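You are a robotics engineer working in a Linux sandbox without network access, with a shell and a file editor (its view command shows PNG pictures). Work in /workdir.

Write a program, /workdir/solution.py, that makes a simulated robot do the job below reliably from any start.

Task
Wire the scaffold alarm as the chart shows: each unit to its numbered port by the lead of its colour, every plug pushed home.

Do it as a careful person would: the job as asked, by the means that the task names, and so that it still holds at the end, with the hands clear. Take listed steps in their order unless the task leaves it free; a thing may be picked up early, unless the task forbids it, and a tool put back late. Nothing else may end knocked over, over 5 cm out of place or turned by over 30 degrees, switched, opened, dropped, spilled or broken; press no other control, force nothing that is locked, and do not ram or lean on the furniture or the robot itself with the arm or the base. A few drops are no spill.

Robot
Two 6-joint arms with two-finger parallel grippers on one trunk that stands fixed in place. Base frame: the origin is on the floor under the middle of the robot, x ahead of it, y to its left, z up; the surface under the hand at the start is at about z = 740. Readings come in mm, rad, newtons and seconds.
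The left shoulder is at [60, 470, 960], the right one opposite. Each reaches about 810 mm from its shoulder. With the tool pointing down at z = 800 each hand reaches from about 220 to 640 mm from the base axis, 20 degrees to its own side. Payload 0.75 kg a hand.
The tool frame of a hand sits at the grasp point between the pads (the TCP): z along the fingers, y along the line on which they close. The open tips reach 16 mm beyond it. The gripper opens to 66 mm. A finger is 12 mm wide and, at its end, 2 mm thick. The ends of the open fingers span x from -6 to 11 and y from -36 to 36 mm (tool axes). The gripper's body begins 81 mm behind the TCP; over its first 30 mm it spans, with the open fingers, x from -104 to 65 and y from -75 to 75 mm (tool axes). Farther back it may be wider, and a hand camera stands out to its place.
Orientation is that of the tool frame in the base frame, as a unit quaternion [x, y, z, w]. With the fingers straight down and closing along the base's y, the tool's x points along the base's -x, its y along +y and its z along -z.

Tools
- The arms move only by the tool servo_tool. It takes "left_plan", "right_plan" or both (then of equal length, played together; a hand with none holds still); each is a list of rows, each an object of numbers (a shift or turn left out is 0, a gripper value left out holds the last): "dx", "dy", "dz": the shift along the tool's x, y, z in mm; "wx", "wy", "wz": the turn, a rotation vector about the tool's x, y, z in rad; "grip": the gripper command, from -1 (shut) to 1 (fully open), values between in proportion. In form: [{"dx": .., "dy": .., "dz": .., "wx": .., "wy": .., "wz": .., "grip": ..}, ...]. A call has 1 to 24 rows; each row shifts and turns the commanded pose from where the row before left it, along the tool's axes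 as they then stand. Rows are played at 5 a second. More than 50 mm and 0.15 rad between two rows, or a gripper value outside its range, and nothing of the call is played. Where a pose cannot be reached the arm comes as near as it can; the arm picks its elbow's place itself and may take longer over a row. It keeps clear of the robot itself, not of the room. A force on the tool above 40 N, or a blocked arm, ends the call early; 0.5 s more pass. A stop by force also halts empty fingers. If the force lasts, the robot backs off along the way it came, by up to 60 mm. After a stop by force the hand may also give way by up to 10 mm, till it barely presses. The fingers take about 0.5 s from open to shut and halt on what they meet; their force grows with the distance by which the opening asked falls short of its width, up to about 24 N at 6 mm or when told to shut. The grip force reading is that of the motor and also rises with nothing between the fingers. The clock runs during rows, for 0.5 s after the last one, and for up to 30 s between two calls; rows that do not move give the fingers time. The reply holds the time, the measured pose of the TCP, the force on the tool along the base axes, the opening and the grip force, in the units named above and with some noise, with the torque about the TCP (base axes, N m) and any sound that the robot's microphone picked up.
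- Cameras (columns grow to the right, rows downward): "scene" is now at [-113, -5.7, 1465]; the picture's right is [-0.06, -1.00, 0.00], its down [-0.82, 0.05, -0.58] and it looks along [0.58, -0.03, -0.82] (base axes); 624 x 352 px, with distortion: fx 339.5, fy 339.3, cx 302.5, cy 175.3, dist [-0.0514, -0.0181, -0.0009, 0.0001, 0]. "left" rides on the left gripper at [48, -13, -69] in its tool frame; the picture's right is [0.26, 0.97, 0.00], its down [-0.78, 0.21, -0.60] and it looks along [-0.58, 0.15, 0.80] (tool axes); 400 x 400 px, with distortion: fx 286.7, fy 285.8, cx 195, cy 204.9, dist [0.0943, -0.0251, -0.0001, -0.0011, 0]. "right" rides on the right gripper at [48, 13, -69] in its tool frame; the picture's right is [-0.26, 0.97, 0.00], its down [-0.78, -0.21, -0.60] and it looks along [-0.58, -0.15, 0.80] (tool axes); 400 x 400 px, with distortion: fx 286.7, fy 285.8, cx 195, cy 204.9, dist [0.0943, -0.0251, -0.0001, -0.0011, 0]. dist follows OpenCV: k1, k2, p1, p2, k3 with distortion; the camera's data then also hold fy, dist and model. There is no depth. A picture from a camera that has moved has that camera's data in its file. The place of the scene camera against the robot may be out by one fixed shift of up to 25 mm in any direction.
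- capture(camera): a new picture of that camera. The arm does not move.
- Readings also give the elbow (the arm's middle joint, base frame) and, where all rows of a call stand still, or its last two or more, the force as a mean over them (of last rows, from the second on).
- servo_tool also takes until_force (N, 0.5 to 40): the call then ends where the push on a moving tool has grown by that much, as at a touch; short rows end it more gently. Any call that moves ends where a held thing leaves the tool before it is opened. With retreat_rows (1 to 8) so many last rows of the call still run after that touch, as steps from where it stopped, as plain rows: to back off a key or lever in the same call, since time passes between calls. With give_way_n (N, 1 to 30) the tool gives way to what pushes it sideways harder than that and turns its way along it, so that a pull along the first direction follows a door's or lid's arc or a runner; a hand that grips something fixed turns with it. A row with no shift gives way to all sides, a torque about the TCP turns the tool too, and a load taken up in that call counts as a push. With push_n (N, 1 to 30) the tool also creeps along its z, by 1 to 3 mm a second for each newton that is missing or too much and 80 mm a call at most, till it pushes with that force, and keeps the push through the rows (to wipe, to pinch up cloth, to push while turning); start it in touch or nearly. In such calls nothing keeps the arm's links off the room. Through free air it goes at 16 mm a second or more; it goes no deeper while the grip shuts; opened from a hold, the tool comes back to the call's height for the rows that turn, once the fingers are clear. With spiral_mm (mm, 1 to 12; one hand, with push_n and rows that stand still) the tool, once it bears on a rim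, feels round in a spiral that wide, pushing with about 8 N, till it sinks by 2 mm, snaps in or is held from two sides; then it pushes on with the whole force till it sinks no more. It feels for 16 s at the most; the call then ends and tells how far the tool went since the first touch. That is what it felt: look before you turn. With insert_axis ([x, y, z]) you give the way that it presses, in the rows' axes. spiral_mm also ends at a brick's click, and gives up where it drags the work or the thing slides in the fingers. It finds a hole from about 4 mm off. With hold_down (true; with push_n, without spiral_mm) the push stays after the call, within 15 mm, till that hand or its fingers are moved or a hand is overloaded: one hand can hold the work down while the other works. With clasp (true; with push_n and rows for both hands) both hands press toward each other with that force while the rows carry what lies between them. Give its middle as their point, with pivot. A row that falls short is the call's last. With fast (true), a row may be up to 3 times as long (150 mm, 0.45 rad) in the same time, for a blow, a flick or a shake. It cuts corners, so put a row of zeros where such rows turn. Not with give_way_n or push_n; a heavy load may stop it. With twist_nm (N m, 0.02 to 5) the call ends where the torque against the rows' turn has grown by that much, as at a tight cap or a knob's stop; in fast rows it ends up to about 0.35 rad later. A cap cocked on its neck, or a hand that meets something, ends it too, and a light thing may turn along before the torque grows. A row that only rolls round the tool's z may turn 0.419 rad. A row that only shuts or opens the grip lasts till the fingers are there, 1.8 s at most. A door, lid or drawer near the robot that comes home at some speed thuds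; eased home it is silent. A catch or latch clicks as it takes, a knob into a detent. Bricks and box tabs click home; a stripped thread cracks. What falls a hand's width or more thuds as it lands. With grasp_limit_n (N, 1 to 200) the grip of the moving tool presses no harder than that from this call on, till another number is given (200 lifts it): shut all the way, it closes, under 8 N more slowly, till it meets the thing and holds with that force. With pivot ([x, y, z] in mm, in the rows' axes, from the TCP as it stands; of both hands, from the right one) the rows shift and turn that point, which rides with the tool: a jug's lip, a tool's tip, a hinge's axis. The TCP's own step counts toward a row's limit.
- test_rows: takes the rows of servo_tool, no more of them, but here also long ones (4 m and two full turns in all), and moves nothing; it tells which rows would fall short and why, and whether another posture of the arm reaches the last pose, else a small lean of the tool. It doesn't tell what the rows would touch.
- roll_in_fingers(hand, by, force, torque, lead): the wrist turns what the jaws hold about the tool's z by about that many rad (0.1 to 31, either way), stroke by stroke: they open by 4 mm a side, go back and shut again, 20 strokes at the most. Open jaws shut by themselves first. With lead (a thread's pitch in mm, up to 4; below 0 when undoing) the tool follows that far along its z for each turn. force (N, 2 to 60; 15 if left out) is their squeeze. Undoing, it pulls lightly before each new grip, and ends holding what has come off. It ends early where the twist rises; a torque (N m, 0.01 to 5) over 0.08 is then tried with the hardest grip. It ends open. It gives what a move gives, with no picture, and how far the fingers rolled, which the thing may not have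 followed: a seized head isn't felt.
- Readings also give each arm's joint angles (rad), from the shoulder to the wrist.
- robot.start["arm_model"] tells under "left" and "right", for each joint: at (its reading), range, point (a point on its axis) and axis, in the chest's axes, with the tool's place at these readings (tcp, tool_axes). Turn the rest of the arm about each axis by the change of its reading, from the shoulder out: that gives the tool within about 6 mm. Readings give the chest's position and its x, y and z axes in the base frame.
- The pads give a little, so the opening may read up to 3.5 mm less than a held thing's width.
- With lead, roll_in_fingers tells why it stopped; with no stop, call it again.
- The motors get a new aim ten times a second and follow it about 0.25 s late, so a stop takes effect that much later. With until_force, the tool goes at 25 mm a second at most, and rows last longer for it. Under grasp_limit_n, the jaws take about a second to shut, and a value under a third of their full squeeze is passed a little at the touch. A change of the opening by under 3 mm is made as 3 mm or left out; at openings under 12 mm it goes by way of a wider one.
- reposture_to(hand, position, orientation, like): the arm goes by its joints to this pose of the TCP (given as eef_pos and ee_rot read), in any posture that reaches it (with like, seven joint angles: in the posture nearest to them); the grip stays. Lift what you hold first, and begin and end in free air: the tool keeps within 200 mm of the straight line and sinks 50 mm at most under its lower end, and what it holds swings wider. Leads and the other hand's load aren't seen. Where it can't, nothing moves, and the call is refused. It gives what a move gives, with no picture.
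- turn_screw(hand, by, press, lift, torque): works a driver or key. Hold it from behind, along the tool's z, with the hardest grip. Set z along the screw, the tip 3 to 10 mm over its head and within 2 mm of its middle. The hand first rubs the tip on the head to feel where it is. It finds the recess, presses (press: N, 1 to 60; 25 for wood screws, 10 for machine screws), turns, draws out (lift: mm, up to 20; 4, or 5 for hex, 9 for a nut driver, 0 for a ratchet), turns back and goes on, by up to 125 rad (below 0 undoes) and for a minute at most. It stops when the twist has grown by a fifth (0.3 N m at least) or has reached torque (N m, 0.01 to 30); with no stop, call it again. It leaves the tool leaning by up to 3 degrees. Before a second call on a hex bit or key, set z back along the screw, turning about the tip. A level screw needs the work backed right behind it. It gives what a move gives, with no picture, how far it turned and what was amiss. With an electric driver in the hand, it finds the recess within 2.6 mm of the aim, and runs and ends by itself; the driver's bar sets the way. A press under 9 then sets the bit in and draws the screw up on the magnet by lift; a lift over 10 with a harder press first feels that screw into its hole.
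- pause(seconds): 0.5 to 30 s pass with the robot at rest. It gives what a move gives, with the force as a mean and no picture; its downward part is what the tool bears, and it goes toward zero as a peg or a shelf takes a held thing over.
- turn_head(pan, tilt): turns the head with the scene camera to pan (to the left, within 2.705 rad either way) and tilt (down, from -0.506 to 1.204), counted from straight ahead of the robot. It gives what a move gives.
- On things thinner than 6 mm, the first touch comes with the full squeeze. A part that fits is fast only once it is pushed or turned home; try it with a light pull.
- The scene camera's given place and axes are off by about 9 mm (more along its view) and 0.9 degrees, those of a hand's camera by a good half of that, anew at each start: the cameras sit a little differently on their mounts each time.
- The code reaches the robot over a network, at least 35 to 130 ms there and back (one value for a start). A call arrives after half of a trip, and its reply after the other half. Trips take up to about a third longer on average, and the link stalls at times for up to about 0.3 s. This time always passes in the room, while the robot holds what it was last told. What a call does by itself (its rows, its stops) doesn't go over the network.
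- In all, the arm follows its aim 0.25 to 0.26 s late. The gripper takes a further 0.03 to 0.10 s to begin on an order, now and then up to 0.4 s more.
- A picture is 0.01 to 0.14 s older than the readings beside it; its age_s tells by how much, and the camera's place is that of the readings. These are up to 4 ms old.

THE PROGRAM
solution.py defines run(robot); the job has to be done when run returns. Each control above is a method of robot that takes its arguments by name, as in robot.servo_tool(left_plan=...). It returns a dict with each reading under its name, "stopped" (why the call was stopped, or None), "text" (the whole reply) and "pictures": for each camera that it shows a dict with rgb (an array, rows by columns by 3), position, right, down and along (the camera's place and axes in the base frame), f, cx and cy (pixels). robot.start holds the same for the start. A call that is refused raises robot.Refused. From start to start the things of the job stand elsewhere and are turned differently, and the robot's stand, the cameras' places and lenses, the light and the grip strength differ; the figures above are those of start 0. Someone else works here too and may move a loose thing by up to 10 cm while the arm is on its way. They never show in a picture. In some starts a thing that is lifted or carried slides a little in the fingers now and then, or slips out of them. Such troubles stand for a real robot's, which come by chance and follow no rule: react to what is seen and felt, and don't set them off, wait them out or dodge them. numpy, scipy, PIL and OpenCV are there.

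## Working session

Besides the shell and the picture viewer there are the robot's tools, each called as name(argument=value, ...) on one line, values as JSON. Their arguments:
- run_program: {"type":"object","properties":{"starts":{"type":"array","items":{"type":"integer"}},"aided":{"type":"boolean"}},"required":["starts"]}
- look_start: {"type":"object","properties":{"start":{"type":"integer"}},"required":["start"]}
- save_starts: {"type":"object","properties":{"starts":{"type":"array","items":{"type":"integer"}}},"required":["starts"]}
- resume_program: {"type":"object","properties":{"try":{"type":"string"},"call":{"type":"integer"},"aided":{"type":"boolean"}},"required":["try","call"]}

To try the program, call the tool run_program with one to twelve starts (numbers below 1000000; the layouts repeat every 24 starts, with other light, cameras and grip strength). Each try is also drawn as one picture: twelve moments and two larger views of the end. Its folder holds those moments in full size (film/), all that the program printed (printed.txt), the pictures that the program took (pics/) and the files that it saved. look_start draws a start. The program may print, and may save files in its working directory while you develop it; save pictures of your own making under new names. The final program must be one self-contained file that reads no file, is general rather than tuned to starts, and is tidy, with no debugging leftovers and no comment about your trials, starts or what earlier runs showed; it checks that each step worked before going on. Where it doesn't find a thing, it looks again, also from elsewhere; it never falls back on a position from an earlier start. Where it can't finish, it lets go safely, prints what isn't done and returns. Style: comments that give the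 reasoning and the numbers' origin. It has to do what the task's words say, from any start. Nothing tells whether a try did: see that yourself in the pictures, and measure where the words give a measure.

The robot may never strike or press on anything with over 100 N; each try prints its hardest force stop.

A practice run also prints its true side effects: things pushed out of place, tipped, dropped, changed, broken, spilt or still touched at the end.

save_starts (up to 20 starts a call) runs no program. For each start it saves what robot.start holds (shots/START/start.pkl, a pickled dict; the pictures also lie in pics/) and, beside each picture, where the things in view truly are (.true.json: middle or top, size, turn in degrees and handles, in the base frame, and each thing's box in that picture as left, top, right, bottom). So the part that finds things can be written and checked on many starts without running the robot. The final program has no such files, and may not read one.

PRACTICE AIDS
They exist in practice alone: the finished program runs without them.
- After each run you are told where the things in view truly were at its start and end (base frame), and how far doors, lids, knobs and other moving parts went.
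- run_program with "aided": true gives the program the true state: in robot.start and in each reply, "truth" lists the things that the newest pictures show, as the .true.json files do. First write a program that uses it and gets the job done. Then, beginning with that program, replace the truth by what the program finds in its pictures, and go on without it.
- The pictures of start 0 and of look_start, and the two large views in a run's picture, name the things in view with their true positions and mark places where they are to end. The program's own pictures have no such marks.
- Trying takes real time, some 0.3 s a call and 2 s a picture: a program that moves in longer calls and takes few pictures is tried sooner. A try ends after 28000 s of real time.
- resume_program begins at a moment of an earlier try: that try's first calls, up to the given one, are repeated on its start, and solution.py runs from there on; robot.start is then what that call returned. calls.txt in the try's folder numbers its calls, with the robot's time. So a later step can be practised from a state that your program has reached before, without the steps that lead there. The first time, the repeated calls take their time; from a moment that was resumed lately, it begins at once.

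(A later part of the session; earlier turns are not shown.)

View /workdir/m1.png

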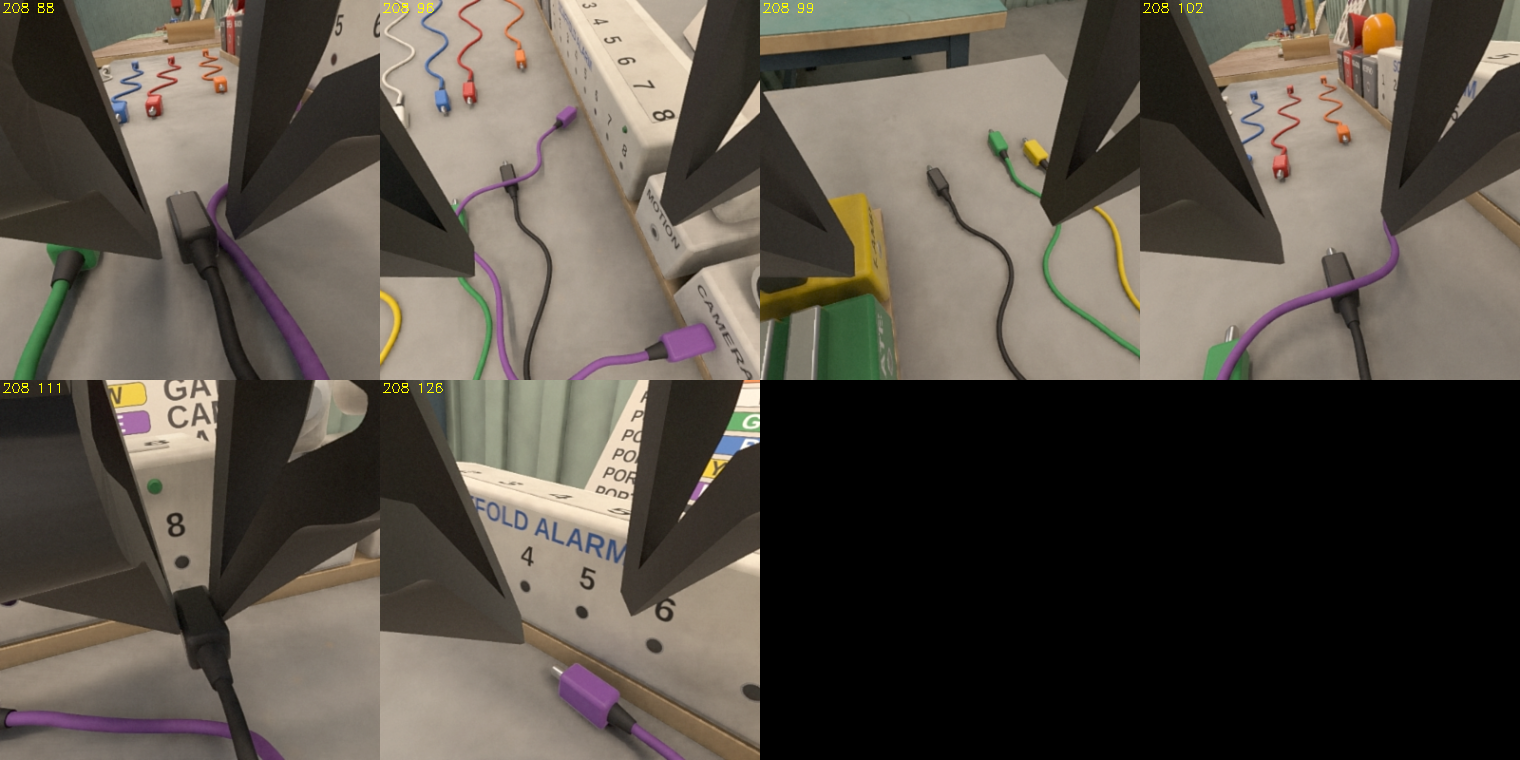

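```bash
cd /workdir && ls && wc -l src/*.py && cat src/g_job.py
```

```text
__pycache__
build.sh
dev
m1.png
m2.png
mask_left.png
mask_right.png
pics
runs
shots
solution.py
src
src_016
src_021
src_024
src_026
src_028
src_034
start0
   200 src/a_head.py
   304 src/b_arm.py
   201 src/c_row.py
   355 src/d_plugs.py
   155 src/e_bench.py
   223 src/f_plan.py
   682 src/g_job.py
  2120 total


# ---------------------------------------------------------------------------------------------
# The job

TABLE_Z = 740.0

# Poses for the left hand (the right one's are mirrored).  The first looks at the units from a safe
# height; the others see sockets from many sides, which is what tells the wrist's errors apart.
CALIBRATION_POSES = [(-170, 290, 190, 0, 0.2, 0), (-120, 350, 120, -0.6, 0.35, 0), (-95, 285, 75, 0, 0.35, 0),
                     (-120, 190, 130, 0.65, 0.35, 0), (-95, 100, 70, 0, 0.45, 0), (-100, 10, 80, 0, 0.45, -0.2),
                     (-120, 170, 115, -0.8, 0.35, 0)]
# Looking along the row from 170 mm up, a picture shows the table's whole depth and 200 mm of its length.
SWEEP_POSES = [(-140, y, 170, -np.pi / 2, 0, 0) for y in (130, 280, 430, 590)]

# A socket's funnel catches a pin 1.7 mm off.  These offsets in y and z are tried in turn: the camera
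# tells the pin's height less well than its place to the side, and the soft arm leaves it 1 mm low.
PECKS = [(0, 1), (0, 3), (0, -1), (0, 1), (2, 1), (-2, 1), (0, 5), (0, -3)]
# The pin's depth, the push and the rocking across it, step by step.  A pin slides in freely for 3 mm
# and snaps at 5 to 25 N.  It wedges at a slant of 5 degrees, which 2 mm at the fingers give it, so
# a plug that doesn't go is rocked, with enough force to overcome the joints' friction.
PUSHES = [(2, 0, 0), (4, 3, 0), (5, 7, 0), (6, 12, 0), (7, 18, 0), (8, 22, 7), (9, 24, 11), (9, 29, 11), (9, 29, 14), (9, 35, 11)]
# Force and rocking for pressing a latched plug up to the face, and for pulling one out, which takes
# up to 25 N and what wedging adds.
PRESSES = [(10, 0), (18, 7), (22, 7)]
PULLS = [(-8, 0), (-15, 7), (-22, 10), (-28, 10), (-34, 12)]
# The round in which it is rocked, sideways and up: mostly in the plane in which it pivots.
ROCKING = np.array([(0, 0, -1), (0, 0, -1), (0, 0.6, 0), (0, 0, 1), (0, 0, 1), (0, -0.6, 0), (0, 0, 0)])
# The cords of finished leads arch up to 80 mm over the table; fingers that pass lower hook them.
TRAVEL_HEIGHT = 105.0
# A lead takes two attempts if all goes well, and is left after this many.
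MOST_ATTEMPTS = 14


class Job:
    def __init__(self, robot):
        self.robot = robot
        self.calibration = Calibration(TABLE_Z)
        self.bench = Bench(self.calibration)
        self.arms = [Arm(robot, index, self.calibration) for index in (0, 1)]
        # The arm that is over the table, and the plug that it holds, in tool axes.
        self.busy = None
        self.held = None
        self.attempts = dict.fromkeys(CHART, 0)
        self.failures = dict.fromkeys(SOCKETS, 0)
        self.pressed = set()

    # -- getting about

    def park(self, arm):
        """Put a hand up in front of its shoulder, out of the head camera's view of the row."""
        origin, site = self.calibration.site()
        pose = np.r_[(np.array([300, 400 * arm.side, TABLE_Z + 260]) - origin) @ site, 0, 0, 0]
        way = way_to(arm, self.bench, pose, 130, arm.opening) if arm is self.busy else [pose]
        try:
            if way and not arm.astray:
                arm.move(*way, step=45)
        except Failed as failure:
            print("Going by the joints instead:", failure)
            way = None
        if arm.astray or not way:
            arm.start_over(pose)
        self.busy = None

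    def travel(self, arm, goal, opening=None, step=40.0, height=TRAVEL_HEIGHT):
        """Only one arm is over the table at a time."""
        if self.busy not in (None, arm):
            self.park(self.busy)
        self.busy = arm
        way = way_to(arm, self.bench, goal, height, max(arm.opening, opening or 0))
        if way is None:
            raise Failed(f"no clear way for the {arm.name} hand")
        arm.move(*way, step=step, opening=opening)

    def visit(self, arm, pose):
        """Take the open hand to about this pose for a look; False if it can't go there."""
        pose = arm.easiest(pose, np.arange(0, 150, 20), np.arange(-0.3, 0.31, 0.1), np.arange(0, 0.5, 0.1))
        if pose is None or self.bench.clearance(pose[None], 66.0)[0] < 8:
            return False
        try:
            self.travel(arm, pose, 66.0)
        except Failed as failure:
            print("Another view is needed:", failure)
            self.let_go()
            return False
        return True

    # -- looking

    def locate_row(self):
        for arm in self.arms:
            self.park(arm)
        for pan, tilt in ((0.0, 0.85), (0.3, 0.75), (-0.3, 0.75), (0.0, 1.0)):
            self.robot.turn_head(pan=pan, tilt=tilt)
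            row, quality = find_row(View(self.robot.capture(camera="scene")["pictures"]["scene"]), TABLE_Z)
            print('row', row, quality)  #dbg
            if quality > 0.5:
                return self.calibration.set_row(*row)
        raise Failed("the row of units was not found")

    def calibrate(self, arm):
        """Sight sockets from all calibration poses; if they don't fit together, begin anew a little aside."""
        for aside in (0 * X, -20 * X - 35 * Y + 10 * Z, -10 * X + 35 * Y + 20 * Z):
            values, sightings, counted = self.calibration.values.copy(), list(self.calibration.sightings), 0
            for pose in CALIBRATION_POSES:
                if self.visit(arm, arm.mirrored(shifted(pose, aside))):
                    view = arm.look()
                    if counted < 2 and align_row(view) < 0.45:
                        continue
                    sockets = find_sockets(view, SOCKETS, 12)
                    self.calibration.add(arm, arm.joints, view, sockets)
                    counted += len(sockets)
            print('calibrated', arm.name, counted, round(self.calibration.miss, 2), self.calibration.values[:4], np.concatenate(self.calibration.of(arm)) * ([1e3] * 6 + [1] * 3 + [1e3] * 3))  #dbg
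            if counted >= 10 and self.calibration.miss < 0.8:
                return
            self.calibration.values, self.calibration.sightings = values, sightings
        raise Failed(f"the {arm.name} arm could not be calibrated")

    def observe(self, arm, least=CLEAR_LIKENESS):
        view = arm.look()
        view.paint = paint_maps(view)
        self.bench.take_in(view, least)
        return view

    def survey(self, spot, yaw, least=CLEAR_LIKENESS):
        """A view along yaw with spot between the open fingers, from the nearer hand that can give one."""
        pose = np.r_[spot[:2] - 90 * frame(yaw)[:2, 0], 140, yaw, 0, 0]
        for arm in sorted(self.arms, key=lambda arm: np.linalg.norm(arm.from_shoulder(pose)) - 150 * (arm is self.busy)):
            if self.visit(arm, pose):
                return self.observe(arm, least)
        return None

    def search(self, colour):
        """Look for a lead's missing plugs: where one should be, then from other sides and farther
        off, then again for anything faintly like one, and at last everywhere."""
        spots = grid([-60, -180], np.arange(-540, 541, 180))
        for end in self.bench.seated.intersection(CHART[colour]):
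            spots = spots[np.linalg.norm(spots - SOCKETS[end][:2], axis=1) < LEAD_LENGTH + 90]
        for least, count in ((CLEAR_LIKENESS, 12), (FAINT_LIKENESS, 3), (CLEAR_LIKENESS - 0.07, 3 * len(spots))):
            done = set()
            while self.bench.missing(colour) and len(done) < count:
                trace = self.bench.trace(colour)
                views = {(*spot, yaw) for spot in (trace.place[:2], *spots) for yaw in (-np.pi / 2, 0.0, np.pi / 2)}
                view = min(views - done, key=lambda view: np.linalg.norm(view[:2] - trace.place[:2]) + 80 * abs(wrap(view[2] - trace.yaw)))
                done.add(view)
                self.survey(np.array(view[:2]), view[2], least)
                print('   search', colour, np.round(view, 1), least, [(p.place[:2].round().tolist(), round(np.degrees(p.yaw)), round(float(p.likeness), 2)) for p in self.bench.loose[colour]])  #dbg
        if self.bench.missing(colour):
            # What the fingers once missed may have been a plug after all.
            self.bench.misses = []

    def inspect(self):
        """Look at every filled socket.  Gives the best sight and the gap of each plug that isn't seen to be home."""
        plugs, gaps = ({socket: [] for socket in self.bench.seated} for _ in range(2))
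        side = self.busy.side if self.busy else 1
        for socket in sorted(plugs, key=lambda socket: -side * SOCKETS[socket][1]):
            # Seen along the row, a gap at the face lies across the picture.
            inward = -np.copysign(np.pi / 2, SOCKETS[socket][1] + self.calibration.values[1])
            for yaw, ahead in ((inward, 0), (inward, 70), (inward / 2, 0), (0.0, 0)):
                view = self.survey(SOCKETS[socket] - 55 * X - ahead * frame(yaw)[:, 0], yaw) if socket in plugs else None
                for other, (plug, gap) in socket_gaps(view, self.bench.seated).items() if view else ():
                    print('   inspect', other, round(float(plug.likeness), 2), round(-plug.place[0] - BODY_HALF[0], 1), round(gap, 1))  #dbg
                    if other in plugs:
                        plugs[other].append(plug)
                        gaps[other] += [gap] if plug.likeness > FAINT_LIKENESS else []
                        # One picture is out by 0.4 mm, so the whole limit is only allowed for three.
                        if gaps[other] and np.median(gaps[other]) < HOME_GAP * min(0.3 + len(gaps[other]) / 4, 1):
                            del plugs[other]
        return {socket: (max(sights, key=lambda plug: plug.likeness), np.median(gaps[socket] or [0])) for socket, sights in plugs.items() if sights}

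    # -- handling

    def options(self, plug, socket):
        """The ways to deal with a plug, the best first.  After failures the order is shaken up, so
        that the same thing isn't tried again."""
        options = options_for(self.arms, self.bench, plug, socket)
        shake = np.random.default_rng(self.failures[socket]).random(len(options)) * min(self.failures[socket], 3) * 0.4
        options = [option._replace(cost=option.cost + more + 0.15 * (option.arm is not self.busy)) for option, more in zip(options, shake)]
        return sorted(options, key=lambda option: option.cost)

    def approach(self, plug, socket):
        """Go over a plug and look at it from close by, till the best way to take it begins where
        the hand is.  Gives the plug as it lies now, that way, and the last view."""
        looked = view = None
        for _ in range(4):
            # A poor grasp is worse than freeing the plug by its cord, until that has been tried.
            worst = np.inf if plug.hangs() else 8 + 3 * self.failures[socket]
            for option in [option for option in self.options(plug, socket)[:40] if option.cost < worst]:
                hover = option.arm.unwound(hover_poses(option.grasp[None])[0])
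                change = hover - option.arm.pose()
                if looked is not option.arm or np.linalg.norm(change[:3]) > 25 or np.any(np.abs(change[3:]) > [0.45, 0.3, 0.3]):
                    if way_to(option.arm, self.bench, hover, TRAVEL_HEIGHT, max(option.arm.opening, WAY_OPENING)):
                        break
                elif option.arm.may_go(option.grasp):
                    return plug, option, view
                print('   may not', np.degrees(option.grasp[3:]).round())  #dbg
            else:
                self.bench.lose(plug)
                raise OutOfReach(f"the {plug.colour} plug can't be taken where it lies")
            print('PLUG', plug.colour, socket, plug.place.round(), round(np.degrees(plug.yaw)), round(float(plug.likeness), 2), option.arm.name, 'cost', round(option.cost, 2), 'yaw, tilt, roll', np.degrees(option.grasp[3:]).round(), 'rest', option.rest)  #dbg
            self.travel(option.arm, hover, WAY_OPENING)
            looked = option.arm
            # Only this view counts now.
            plug.likeness = 0.0
            view = self.observe(looked)
            near = [seen for seen in self.bench.loose[plug.colour] if seen is not plug and np.linalg.norm(seen.place - plug.place) < 60]
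            if plug in self.bench.loose[plug.colour]:
                self.bench.lose(plug)
            if not near:
                self.bench.misses.append(plug)
                raise Failed(f"the {plug.colour} plug is no longer where it was")
            plug = min(near, key=lambda seen: np.linalg.norm(seen.place - plug.place))
            print('   seen', plug.place.round(1), round(np.degrees(plug.yaw)), round(float(plug.likeness), 2), plug.axes[2].round(2))  #dbg
        raise Failed(f"the {plug.colour} plug doesn't show clearly")

    def line_up(self, arm, plug, down, opening):
        """Bring the fingertips over a pose at a plug, till the readings agree with it."""
        axes = descent_axes(plug, down)
        arm.move(shifted(down, 30 * axes[:, 2]), opening=opening, step=20)
        for height in (17, 21, 17, 21, 17):
            arm.move(shifted(down, height * axes[:, 2]), step=8)
            off = (arm.pose() - down)[:3] @ axes
            print('   above', height, off.round(1))  #dbg
            if height == 17 and np.all(np.abs(off[:2]) < [4, 2.5]):
                break

    def lower(self, arm, plug, down, gaps):
        """Lower the fingers round a plug through these heights over a pose, to a light touch at the
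        most.  Gives the height at which the readings then put their tips."""
        free, up = arm.force()[2], descent_axes(plug, down)[:, 2]
        for gap in gaps:
            arm.move(shifted(down, gap * up), step=8, free=gap > 5)
            height, load = (arm.pose() - down)[:3] @ up, arm.force()[2] - free
            print('   down', gap, ((arm.pose() - down)[:3] @ frame(down[3])).round(1), round(load))  #dbg
            if gap < 5 and height > gap + 1.5 and load > 3.5:
                break
        # Fingers that rub hard on the table jam as they close.
        if load > 8:
            arm.relax()
        # On a cord the tips stop at 4 mm, on a plug at 12.
        if height > max(7.5, 0 if plug.hangs() else plug.place[2] - 3):
            raise Failed(f"the fingers didn't get down beside the {plug.colour} plug")
        return height

    def take_cord(self, pieces, spot):
        """Close a hand on one of these pieces of cord, trying up to three.  Gives that piece and the way on."""
        ways = [(piece, way_to_drag(arm, self.bench, piece, spot)) for piece in pieces for arm in self.arms]
        for _ in range(3):
            # Some chance in the choice keeps a later go from being the same as this one.
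            piece, way = min(ways, key=lambda choice: choice[1].cost + 0.5 * RNG.random(), default=(None, None))
< truncated lines 280-432 >
... for step in PUSHES if step[1] <= most):
            self.work(arm, self.pin_pose(socket, angles, depth, aside), lag, force, rocking)
            if "snap" in arm.sounds:
                if not arm.reply["stopped"]:
                    self.work(arm, self.pin_pose(socket, angles, PIN_LENGTH, aside), lag, min(force, 22), 0)
                break
            places.append(self.pin_place(arm, socket))
            gain = places[-1] - places[0]
            # In the hole the first three steps gain 2 to 5 mm, on the face next to nothing.
            if len(places) == 3 and (gain[0] < 1.3 or places[-1][0] > PIN_LENGTH - 0.5):
                outcome = "missed" if -2 < places[-1][0] < 6 else "misjudged"
                if outcome == "misjudged":
                    self.learn_from_touch(arm, socket)
                break
            if np.linalg.norm(gain[1:]) > leeway:
                outcome = "slid"
                break
            if len(places) == 3:
                # With its pin in the hole, the plug pivots level between the fingers as the hand goes on.
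                self.held = self.held.pivoted(GRIP_POINT, self.slant(angles[0]) * Y)
        # A plug that was creeping in may snap at the last moment.
        arm.relax()
        return "home" if arm.heard("snap") else outcome

    def pull(self, arm):
        """Draw the held plug out of its socket.  It wedges on the way out as it does on the way in."""
        pose = arm.pose()
        lag = arm.lags_at(pose).mean(0)
        for force, rocking in PULLS:
            self.work(arm, shifted(pose, -4 * X), lag, force, rocking)
            if self.held.on(*arm.tool()).pin()[0] < 1:
                break
        arm.relax()
        if self.held.on(*arm.tool()).pin()[0] > 1:
            raise Failed(f"the {self.held.colour} plug is stuck")

    def bring(self, arm, socket):
        """Carry the held plug to a socket from above, so that it shoves no cord ahead of it."""
        self.travel(arm, self.pin_pose(socket, self.pin_angles(arm, socket), -17), step=30)

    def shed(self, arm, socket):
        """Rid the plug's front of a cord that it may have brought along: back away till the cord has
        sprung back, come again from above, and wipe down the face past the socket."""
        angles = self.pin_angles(arm, socket)
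        arm.move(self.pin_pose(socket, angles, -80), step=20)
        arm.look()  #dbg
        self.bring(arm, socket)
        arm.look()  #dbg
        wipe = np.array([self.pin_pose(socket, angles, depth, (0, z)) for depth, z in ((-17, 16), (-5, 16), (-5, -9), (-24, -9), (-17, 0))])
        if self.bench.clearance(wipe, arm.opening).min() > 2:
            arm.move(*wipe, step=12, free=False)

    def insert(self, arm, socket):
        self.bring(arm, socket)
        if socket in self.bench.proud:
            self.shed(arm, socket)
        self.bench.tried.add(socket)
        self.bench.proud.discard(socket)
        outcomes = Counter()
        while outcomes["jammed"] < 3 and outcomes["misjudged"] < 3 and outcomes["slid"] < 2:
            peck = outcomes["missed"] + outcomes["slid"] + outcomes["jammed"] // 2
            if peck >= len(PECKS):
                break
            self.check_held(arm)
            guess = self.held  #dbg
            # Three misses suggest that the plug has turned in the fingers; a coloured one shows that plainly.
            trust = 0.3 if peck == 3 and self.held.colour in HUES else 1.0
            self.held = fit_held(arm.look(0.0), self.held.on(*arm.tool()), trust).within(*arm.tool())
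            print('   held', arm.opening, 'pin', ((self.held.pin() - guess.pin()) @ guess.axes).round(1), 'pitch', round(np.degrees(np.arcsin(self.held.axes[:, 0] @ guess.axes[:, 2]))), round(float(self.held.likeness), 2), 'grip', ((GRIP_POINT - self.held.place) @ self.held.axes).round(1)); note(self.held, guess, socket)  #dbg
            angles = self.pin_angles(arm, socket)
            # A hard push would snap the plug in even on a cord, so that is kept for a second go.
            outcome = self.push(arm, socket, angles, PECKS[peck], np.inf if outcomes["jammed"] else 30)
            print('   ' + outcome, np.degrees(angles).round())  #dbg
            if outcome == "home":
                self.bench.seated.add(socket)
                self.held = None
                return self.release(arm, -X)
            outcomes[outcome] += 1
            if outcome in ("jammed", "slid"):
                self.pull(arm)
            arm.move(self.pin_pose(socket, angles, -8), self.pin_pose(socket, angles, -17), step=8, free=False)
            if outcome == "jammed" and outcomes[outcome] == 1:
                self.shed(arm, socket)
        raise Failed(f"the {self.held.colour} plug didn't go into {socket}")

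    def press_home(self, plug, socket):
        """Push a plug that stands proud farther in.  The fingers take its boot, which is round however
        the plug is rolled; at a tilt of 21 degrees their front edges lie flat against its body."""
        choices = [(cost + abs(tilt - 0.37), arm, tilt, roll) for arm in self.arms
                   for tilt, roll, cost in zip(TILTS, *insert_options(arm, self.bench, socket, TILTS))]
        cost, arm, *angles = min(choices, key=lambda choice: choice[0])
        if not np.isfinite(cost):
            raise Failed(f"no hand gets at {socket}")
        pose = np.r_[plug.place + (BOOT_END - 1) * plug.axes[:, 0], 0.0, angles]
        self.travel(arm, hover_poses(pose[None])[0], GRASP_OPENING)
        self.line_up(arm, plug, pose, GRASP_OPENING)
        self.lower(arm, plug, pose, (8, 3, 0))
        arm.grip(0.0)
        print('   boot', socket, arm.name, np.degrees(angles).round(), arm.opening); arm.look()  #dbg
        if arm.opening < 3:
            raise Failed(f"the fingers missed the plug in {socket}")
        pose = arm.pose()
        lag = arm.lags_at(pose).mean(0)
        for force, rocking in PRESSES:
            arm.press(shifted(pose, 2 * X), lag, GRIP_POINT, force * X + rocking * ROCKING @ frame(0.0, 0.0, pose[5]).T)
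            print('   press', force, (arm.pose() - pose)[:3].round(1), arm.force().round(), arm.sounds)  #dbg
        arm.relax()
        print('   relaxed', (arm.pose() - pose)[:3].round(1), arm.force().round(), arm.sounds)  #dbg
        self.release(arm, -X)

    def release(self, arm, away):
        """Open, and draw the fingers out along their own plane before leaving in the given direction."""
        if self.held:
            self.bench.lose(self.held.on(*arm.tool()))
            self.held = None
        arm.grip(RELEASE_OPENING)
        pose = arm.pose()
        up = frame(pose[3], 0.0, pose[5])[:, 2]
        arm.move(shifted(pose, 20 * up + 8 * away), shifted(pose, 20 * up + 40 * away + 20 * Z), step=15)

    def put_down(self, arm, rest):
        axes = hand_axes(*rest[3:])
        lowest = min((self.held.corners() - GRIP_POINT) @ axes[2])
        rest = np.r_[rest[:2], max(rest[2], -lowest) + 1, rest[3:]]
        nearby = np.linalg.norm((rest - arm.pose())[:2]) < 80
        self.travel(arm, shifted(rest, 14 * Z), step=25, height=45 if nearby else TRAVEL_HEIGHT)
        arm.move(rest, step=8, free=False)
        print('   put down', self.held.on(*arm.tool()).place.round())  #dbg
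        self.release(arm, 0 * X)

    def let_go(self, socket=None):
        """After a failure: lay down what is held, on its way to socket or else where it is, open the
        hand and lift it clear."""
        arm = self.busy
        try:
            if self.held and arm.opening > NARROWEST_HOLD:
                pose, turned = arm.pose(), np.pi * (self.held.axes[0, 0] > 0)
                rest = np.r_[min(pose[0], -85), pose[1], 7, pose[3:5], 0]
                if socket:
                    spots = resting_spots(self.arms, self.bench, self.held.on(*arm.tool()), socket)
                    better, cost = resting_pose(arm, self.bench, spots, turned, np.clip(self.held.pitch * np.cos(turned), 0, 0.6))
                    rest = better if np.isfinite(cost) else rest
                self.put_down(arm, rest)
        except Failed as failure:
            print("Letting go where the hand is:", failure)
        try:
            if self.held or arm and arm.pose()[2] < 45:
                self.release(arm, -X * (arm.pose()[0] > -60))
        except Failed as failure:
            print("The hand is not clear yet:", failure)
        if arm and arm.astray:
            self.park(arm)

    # -- the order of work

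    def next_lead(self):
        """A plug that is about to be buried goes first, then a lead's second end.  Else it is the lead
        nearest the row, so that none is dragged over another, unless it would bar the way to the next
        port or to a loose plug.  What is left for later gets buried, so only many failures put a lead back."""
        def cost(colour):
            sockets, plugs = self.bench.open_sockets(colour), self.bench.loose[colour] or [self.bench.trace(colour)]
            nearness, urgent = np.mean([plug.place[0] for plug in plugs]), any(map(self.bench.threatened, plugs))
            barring = sum(hindrance(self.arms, self.bench, socket) for socket in sockets if socket in PORT_Y)
            barring += 6 * any(map(self.bench.overhangs, sockets))
            failures = max(sum(self.failures[socket] for socket in sockets) - 4, 0)
            return 500 * len(sockets) - 700 * urgent - nearness + 150 * barring + 200 * failures

        leads = [colour for colour in CHART if self.bench.open_sockets(colour) and self.attempts[colour] < MOST_ATTEMPTS]
        return min(leads, key=cost) if leads else None

    def next_end(self, colour):
        """The easier of a lead's loose plugs, and its socket: left plug to left socket, right to right."""
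        plugs = sorted(self.bench.loose[colour], key=lambda plug: plug.place[1])
        sockets = sorted(self.bench.open_sockets(colour), key=lambda socket: SOCKETS[socket][1])
        if len(plugs) == 1:
            sockets.sort(key=lambda socket: np.linalg.norm(SOCKETS[socket] - plugs[0].place))

        ends = list(zip(plugs, sockets))
        costs = [min([option.cost for option in self.options(*end)], default=50) for end in ends]

        def cost(index):
            # A stiff cord shoves the other plug, who knows where, as its ends come together; that is
            # the worse, the harder that one is to take as it is.
            (plug, socket), (twin, _) = ends[index], ends[index - 1]
            shove = max(np.linalg.norm(twin.place - plug.place) - np.linalg.norm(twin.place - SOCKETS[socket]), 0)
            return self.failures[socket] + costs[index] + shove / 100 * (1 + min(costs[index - 1], 4)) - 3 * self.bench.threatened(plug)

        return ends[min(range(len(ends)), key=cost)]

    def connect(self, colour):
        """Bring one plug of this lead a step on: into its socket, or to where it can be taken there from."""
        plug, socket = self.bench.trace(colour), self.bench.open_sockets(colour)[0]
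        self.attempts[colour] += 1
        try:
            self.search(colour)
            if not self.bench.open_sockets(colour):
                return
            if not self.bench.loose[colour]:
                # Three such searches are enough.
                self.attempts[colour] += MOST_ATTEMPTS // 3
                raise OutOfReach(f"no {colour} plug is to be seen")
            plug, socket = self.next_end(colour)
            plug, option, view = self.approach(plug, socket)
            self.pick(option.arm, plug, option.grasp, view, self.failures[socket])
            if option.rest is None:
                self.bench.tow(colour, cord_end(socket))
                self.insert(option.arm, socket)
            else:
                self.bench.tow(colour, option.rest)
                self.put_down(option.arm, option.rest)
        except Failed as failure:
            print("Trying again:", failure)
            self.failures[socket] += 1
            stuck = isinstance(failure, OutOfReach) or not self.held and self.failures[socket] % 3 == 0
            # A plug that is caught on another cord isn't carried any farther.
            self.let_go(None if isinstance(failure, Hindered) else socket)
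            try:
                if stuck and not plug.hangs():
                    self.drag(plug)
            except Failed as failure:
                print(f"The {colour} plug stays where it is:", failure)
                self.let_go()

    def mend(self, socket, plug, gap):
        """Deal with what was seen at a filled socket; False if all is well there.  A tug on its cord
        can draw a plug out by 2 mm while it stays latched, so it is pressed first.  One that stands
        proud even then has something under it, and is taken out again."""
        if gap > HOME_GAP and socket not in self.pressed:
            self.pressed.add(socket)
            try:
                self.press_home(plug, socket)
            except Failed as failure:
                print(f"Pressing the plug in {socket} ended early:", failure)
                self.let_go()
        elif plug.likeness < 0.3 or gap > PROUD_GAP:
            # An empty socket scores under 0.2.  Where pictures leave it open, the snap is trusted.
            print(f"The plug in {socket} is not home.")
            self.bench.reopen(socket, plug)
            self.pressed.discard(socket)
        else:
            return False
        return True

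    def prepare(self):
        self.locate_row()
        for arm in self.arms if self.calibration.values[1] > 0 else self.arms[::-1]:
            self.calibrate(arm)
            for pose in SWEEP_POSES:
                if self.visit(arm, arm.mirrored(pose)):
                    self.observe(arm)
        print('swept', {c: [(p.place[:2].round().tolist(), round(np.degrees(p.yaw)), round(float(p.likeness), 2)) for p in ps] for c, ps in self.bench.loose.items()})  #dbg
        for colour in CHART:
            if not self.bench.loose[colour]:
                self.search(colour)

    def wire(self):
        """Plug in all leads, then look them over, and mend what a tug on a cord has undone."""
        for _ in range(6):
            while colour := self.next_lead():
                self.connect(colour)
            if not any([self.mend(socket, *sight) for socket, sight in self.inspect().items()]):
                break


def run(robot):
    job = Job(robot)
    try:
        job.prepare()
        job.wire()
    except (Failed, robot.Refused) as failure:
        print("Giving up:", failure)
    try:
        if job.held:
            job.let_go()
        if job.busy:
            job.park(job.busy)
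    except (Failed, robot.Refused) as failure:
        print("The hand could not be put away:", failure)
    missing = [f"{colour} into {socket}" for colour in CHART for socket in job.bench.open_sockets(colour)]
    print("Not done: " + ", ".join(missing) if missing else "All sixteen plugs are home.")
```

```bash
cd /workdir && sed -n 276,435p src/g_job.py
```

```text
        piece, (_, arm, grasp, end) = self.take_cord(pieces, spot)
        for other in self.bench.loose[colour]:
            self.bench.lose(other)
        self.bench.traces[colour].append(Plug(colour, end[:3] + unit(spot - end[:3]) * np.linalg.norm(spot - piece.place), plug.axes))
        # The hand sets off low, which draws the plug out from under things, and rises to pass over other cords.
        arm.move(shifted(grasp, 15 * Z), shifted(end, 0.3 * np.linalg.norm((end - grasp)[:2]) * Z), shifted(end, 15 * Z), step=15, free=False)
        print('   dragged', arm.opening, arm.force().round()); arm.look()  #dbg
        self.release(arm, 0 * X)

    def pick(self, arm, plug, grasp, view, attempt):
        """Take a plug a little behind its middle, which keeps the fingers off the face.  Where a cord or
        a neighbour is in the way, they come down elsewhere and slide there along the table."""
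        on_table, opening, heading = not plug.hangs(), grasp_opening(grasp[3] - plug.yaw), frame(plug.yaw)[:, 0]
        # After failures other places are liked best, as the picture may not show what is in the way.
        liked = (-3, -6, -27, 0)[attempt % 4]
        along, narrow = landing(arm, self.bench, view, plug, grasp, liked) if on_table else (max(liked, -6), opening)
        print('   landing', along, narrow)  #dbg
        first, down = shifted(grasp, along * heading), shifted(grasp, np.clip(along, -6, 0) * heading)
        self.line_up(arm, plug, first, narrow)
        height = self.lower(arm, plug, first, (8, 3, -1, -4) if on_table else (8, 3, 0))
        if np.any(first != down):
            arm.move(shifted(first, (height + 3) * Z), opening=opening + 3, step=8, free=False)
            arm.move(shifted(down, 5 * Z), step=6, free=False)
            print('   slid in', ((arm.pose() - down)[:3] @ frame(down[3])).round(1), arm.force().round()); arm.look()  #dbg
            height = self.lower(arm, plug, down, (2, -1, -4))
        arm.grip(0.0)
        if arm.opening < 7:
            self.bench.misses.append(plug)
        # Where the tips touch the table, the height that is read for them is the readings' error.
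        error = height if on_table and abs(height) < 3 else 0.0
        print('   width', arm.opening, 'F', arm.force().round())  #dbg
        if arm.opening > CLEAN_HOLD and abs(grasp[5]) < 0.35:
            # A cord beside the plug is caught too: close again above it.
            arm.grip(opening)
            arm.move(shifted(down, 12 * Z), step=8, free=False)
            arm.move(shifted(down, (5 + error) * Z), step=8, free=False)
            arm.grip(0.0)
            print('   width', arm.opening, 'F', arm.force().round())  #dbg
        if not NARROWEST_HOLD < arm.opening < WIDEST_HOLD:
            self.bench.lose(plug)
            raise Failed(f"the fingers didn't close on the {plug.colour} plug")
        self.bench.forget(plug)
        # Closing has centred the plug between the fingers and squared it up with them.
        turned = np.pi * (np.cos(plug.yaw - grasp[3]) < 0)
        place = Plug(plug.colour, plug.place + error * Z, plug.axes).within(*arm.tool()).place * [1, 0, 1]
        self.held = Plug(plug.colour, place, hand_axes(0.0, arm.pose()[4]).T @ frame(turned, perch(plug)))
        if not on_table:
            self.pull(arm)
            arm.move(shifted(arm.pose(), -12 * X), step=8, free=False)
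            return
        # A cord that lies over the plug's nose would be carried along, so the nose is drawn out first.
        nose = plug.place + np.outer(np.arange(0, PIN_TIP, 3), heading) + BODY_HALF[2] * Z
        back = shifted(arm.pose(), 3 * Z - 30 * heading)
        covered = along <= 0 and sample(clutter(view, plug), view.pixels(nose)).max() > 0.5
        if covered and np.isfinite(grasp_costs(arm, self.bench, back[None])[0]):
            width = arm.opening
            arm.move(back, step=10, free=False)
            print('   drawn back', arm.opening); arm.look()  #dbg
            if arm.opening > max(width + 0.5, CLEAN_HOLD):
                self.release(arm, 0 * X)
                raise Failed(f"a cord has got between the fingers and the {plug.colour} plug")
        if arm.opening > SQUARE_HOLD:
            # Held across its corners, it may roll square once it is off the table.
            arm.move(shifted(arm.pose(), 10 * Z), step=8, free=False)
            print('   lifted', arm.opening)  #dbg

    def check_held(self, arm):
        if arm.opening < NARROWEST_HOLD:
            raise Failed(f"the {self.held.colour} plug has slipped out")

    def pin_pose(self, socket, angles, depth, aside=(0, 0)):
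        """The pose with this tilt and roll that puts the held plug's pin that deep in socket."""
        axes = hand_axes(0.0, *angles)
        return np.r_[SOCKETS[socket] + np.r_[depth, aside] - axes @ (self.held.pin() - GRIP_POINT), 0.0, angles]

    def pin_place(self, arm, socket):
        return self.held.on(*arm.tool()).pin() - SOCKETS[socket]

    def slant(self, tilt):
        """How far the held plug's nose is up when the hand has this tilt."""
        return tilt - np.arctan2(self.held.axes[2, 0], -self.held.axes[0, 0])

    def pin_angles(self, arm, socket):
        """The tilt and roll for pushing the held plug into socket: level, if the row leaves room for that."""
        slants = np.radians([0, -2, 2, -4, 4, -7, 7, -10, 10, -14, 14])
        tilts = slants - self.slant(0.0)
        # The fingers may come 2.5 mm nearer to the face than was planned, when the hold was still unknown.
        rolls, costs = insert_options(arm, self.bench, socket, tilts, self.held.place + 2.5 * self.held.axes[:, 0])
        costs += np.abs(slants) / 0.05
        behind, _, above = (GRIP_POINT - self.held.place) @ self.held.axes * [-1, 1, 1]
        if not (np.isfinite(costs.min()) and behind < 14 and above < 10 and arm.opening < SQUARE_HOLD):
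            raise Failed(f"the {self.held.colour} plug sits badly in the fingers")
        return tilts[costs.argmin()], rolls[costs.argmin()]

    def work(self, arm, pose, lag, force, rocking):
        """Push or pull the held plug along the sockets' axis, rocking it meanwhile."""
        forces = force * X + rocking * ROCKING @ frame(0.0, 0.0, pose[5]).T
        try:
            arm.press(pose, lag, self.held.place, forces if rocking else forces[:1])
        except Failed:
            # With the joints' friction in the reading, a firm push may end at the robot's 40 N.
            self.check_held(arm)
        print('   work', force, rocking, self.held.on(*arm.tool()).pin().round(1), arm.force().round(), arm.sounds, (arm.reply["stopped"] or "")[:7])  #dbg

    def learn_from_touch(self, arm, socket):
        """The pin is on the face.  A picture tells a plug's direction much better than its distance,
        so what is believed of the held one is moved along the line of sight till it agrees."""
        sight = self.held.place - arm.mount[0]
        self.held = self.held.on(sight * (0.7 - self.pin_place(arm, socket)[0]) / (arm.tool()[1] @ sight)[0], np.eye(3))

    def push(self, arm, socket, angles, aside, most):
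        """Lead the pin to the socket and push it along its axis, up to the given force, till it snaps.
        Gives "home", "jammed", "missed", "misjudged" if the face is met much too early or too late, or
        "slid" if the hand moves across it, which a pin in the hole allows by 2.5 mm at most."""
        # Coming on in even steps keeps each joint on one side of its play.
        for _ in range(3):
            for depth in (-12, -6, -2):
                arm.move(self.pin_pose(socket, angles, depth, aside), step=8, free=depth < -3)
            print('   near', aside, self.pin_place(arm, socket).round(1), 'slant', round(np.degrees(self.slant(angles[0]))))  #dbg
            near = self.pin_place(arm, socket)
            if np.linalg.norm(near[1:] - aside) > 8:
                raise Hindered(f"something holds the hand off {socket}")
            if np.linalg.norm(near[1:] - aside) < 1.7 or near[0] < -4.5:
                break
        lag = arm.joints_for(self.pin_pose(socket, angles, -2, aside)[None])[0] - arm.aim
        arm.heard("snap")
        outcome, places, leeway = "jammed", [], 3.3 + PIN_TIP * abs(self.slant(angles[0]))
        for depth, force, rocking in (step for step in PUSHES if step[1] <= most):
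            self.work(arm, self.pin_pose(socket, angles, depth, aside), lag, force, rocking)
            if "snap" in arm.sounds:
                if not arm.reply["stopped"]:
                    self.work(arm, self.pin_pose(socket, angles, PIN_LENGTH, aside), lag, min(force, 22), 0)
                break
            places.append(self.pin_place(arm, socket))
            gain = places[-1] - places[0]
            # In the hole the first three steps gain 2 to 5 mm, on the face next to nothing.
            if len(places) == 3 and (gain[0] < 1.3 or places[-1][0] > PIN_LENGTH - 0.5):
                outcome = "missed" if -2 < places[-1][0] < 6 else "misjudged"
                if outcome == "misjudged":
                    self.learn_from_touch(arm, socket)
                break
            if np.linalg.norm(gain[1:]) > leeway:
                outcome = "slid"
                break
            if len(places) == 3:
                # With its pin in the hole, the plug pivots level between the fingers as the hand goes on.
                self.held = self.held.pivoted(GRIP_POINT, self.slant(angles[0]) * Y)
        # A plug that was creeping in may snap at the last moment.
        arm.relax()
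        return "home" if arm.heard("snap") else outcome

    def pull(self, arm):
        """Draw the held plug out of its socket.  It wedges on the way out as it does on the way in."""
        pose = arm.pose()
        lag = arm.lags_at(pose).mean(0)
        for force, rocking in PULLS:
            self.work(arm, shifted(pose, -4 * X), lag, force, rocking)
            if self.held.on(*arm.tool()).pin()[0] < 1:
                break
        arm.relax()
```

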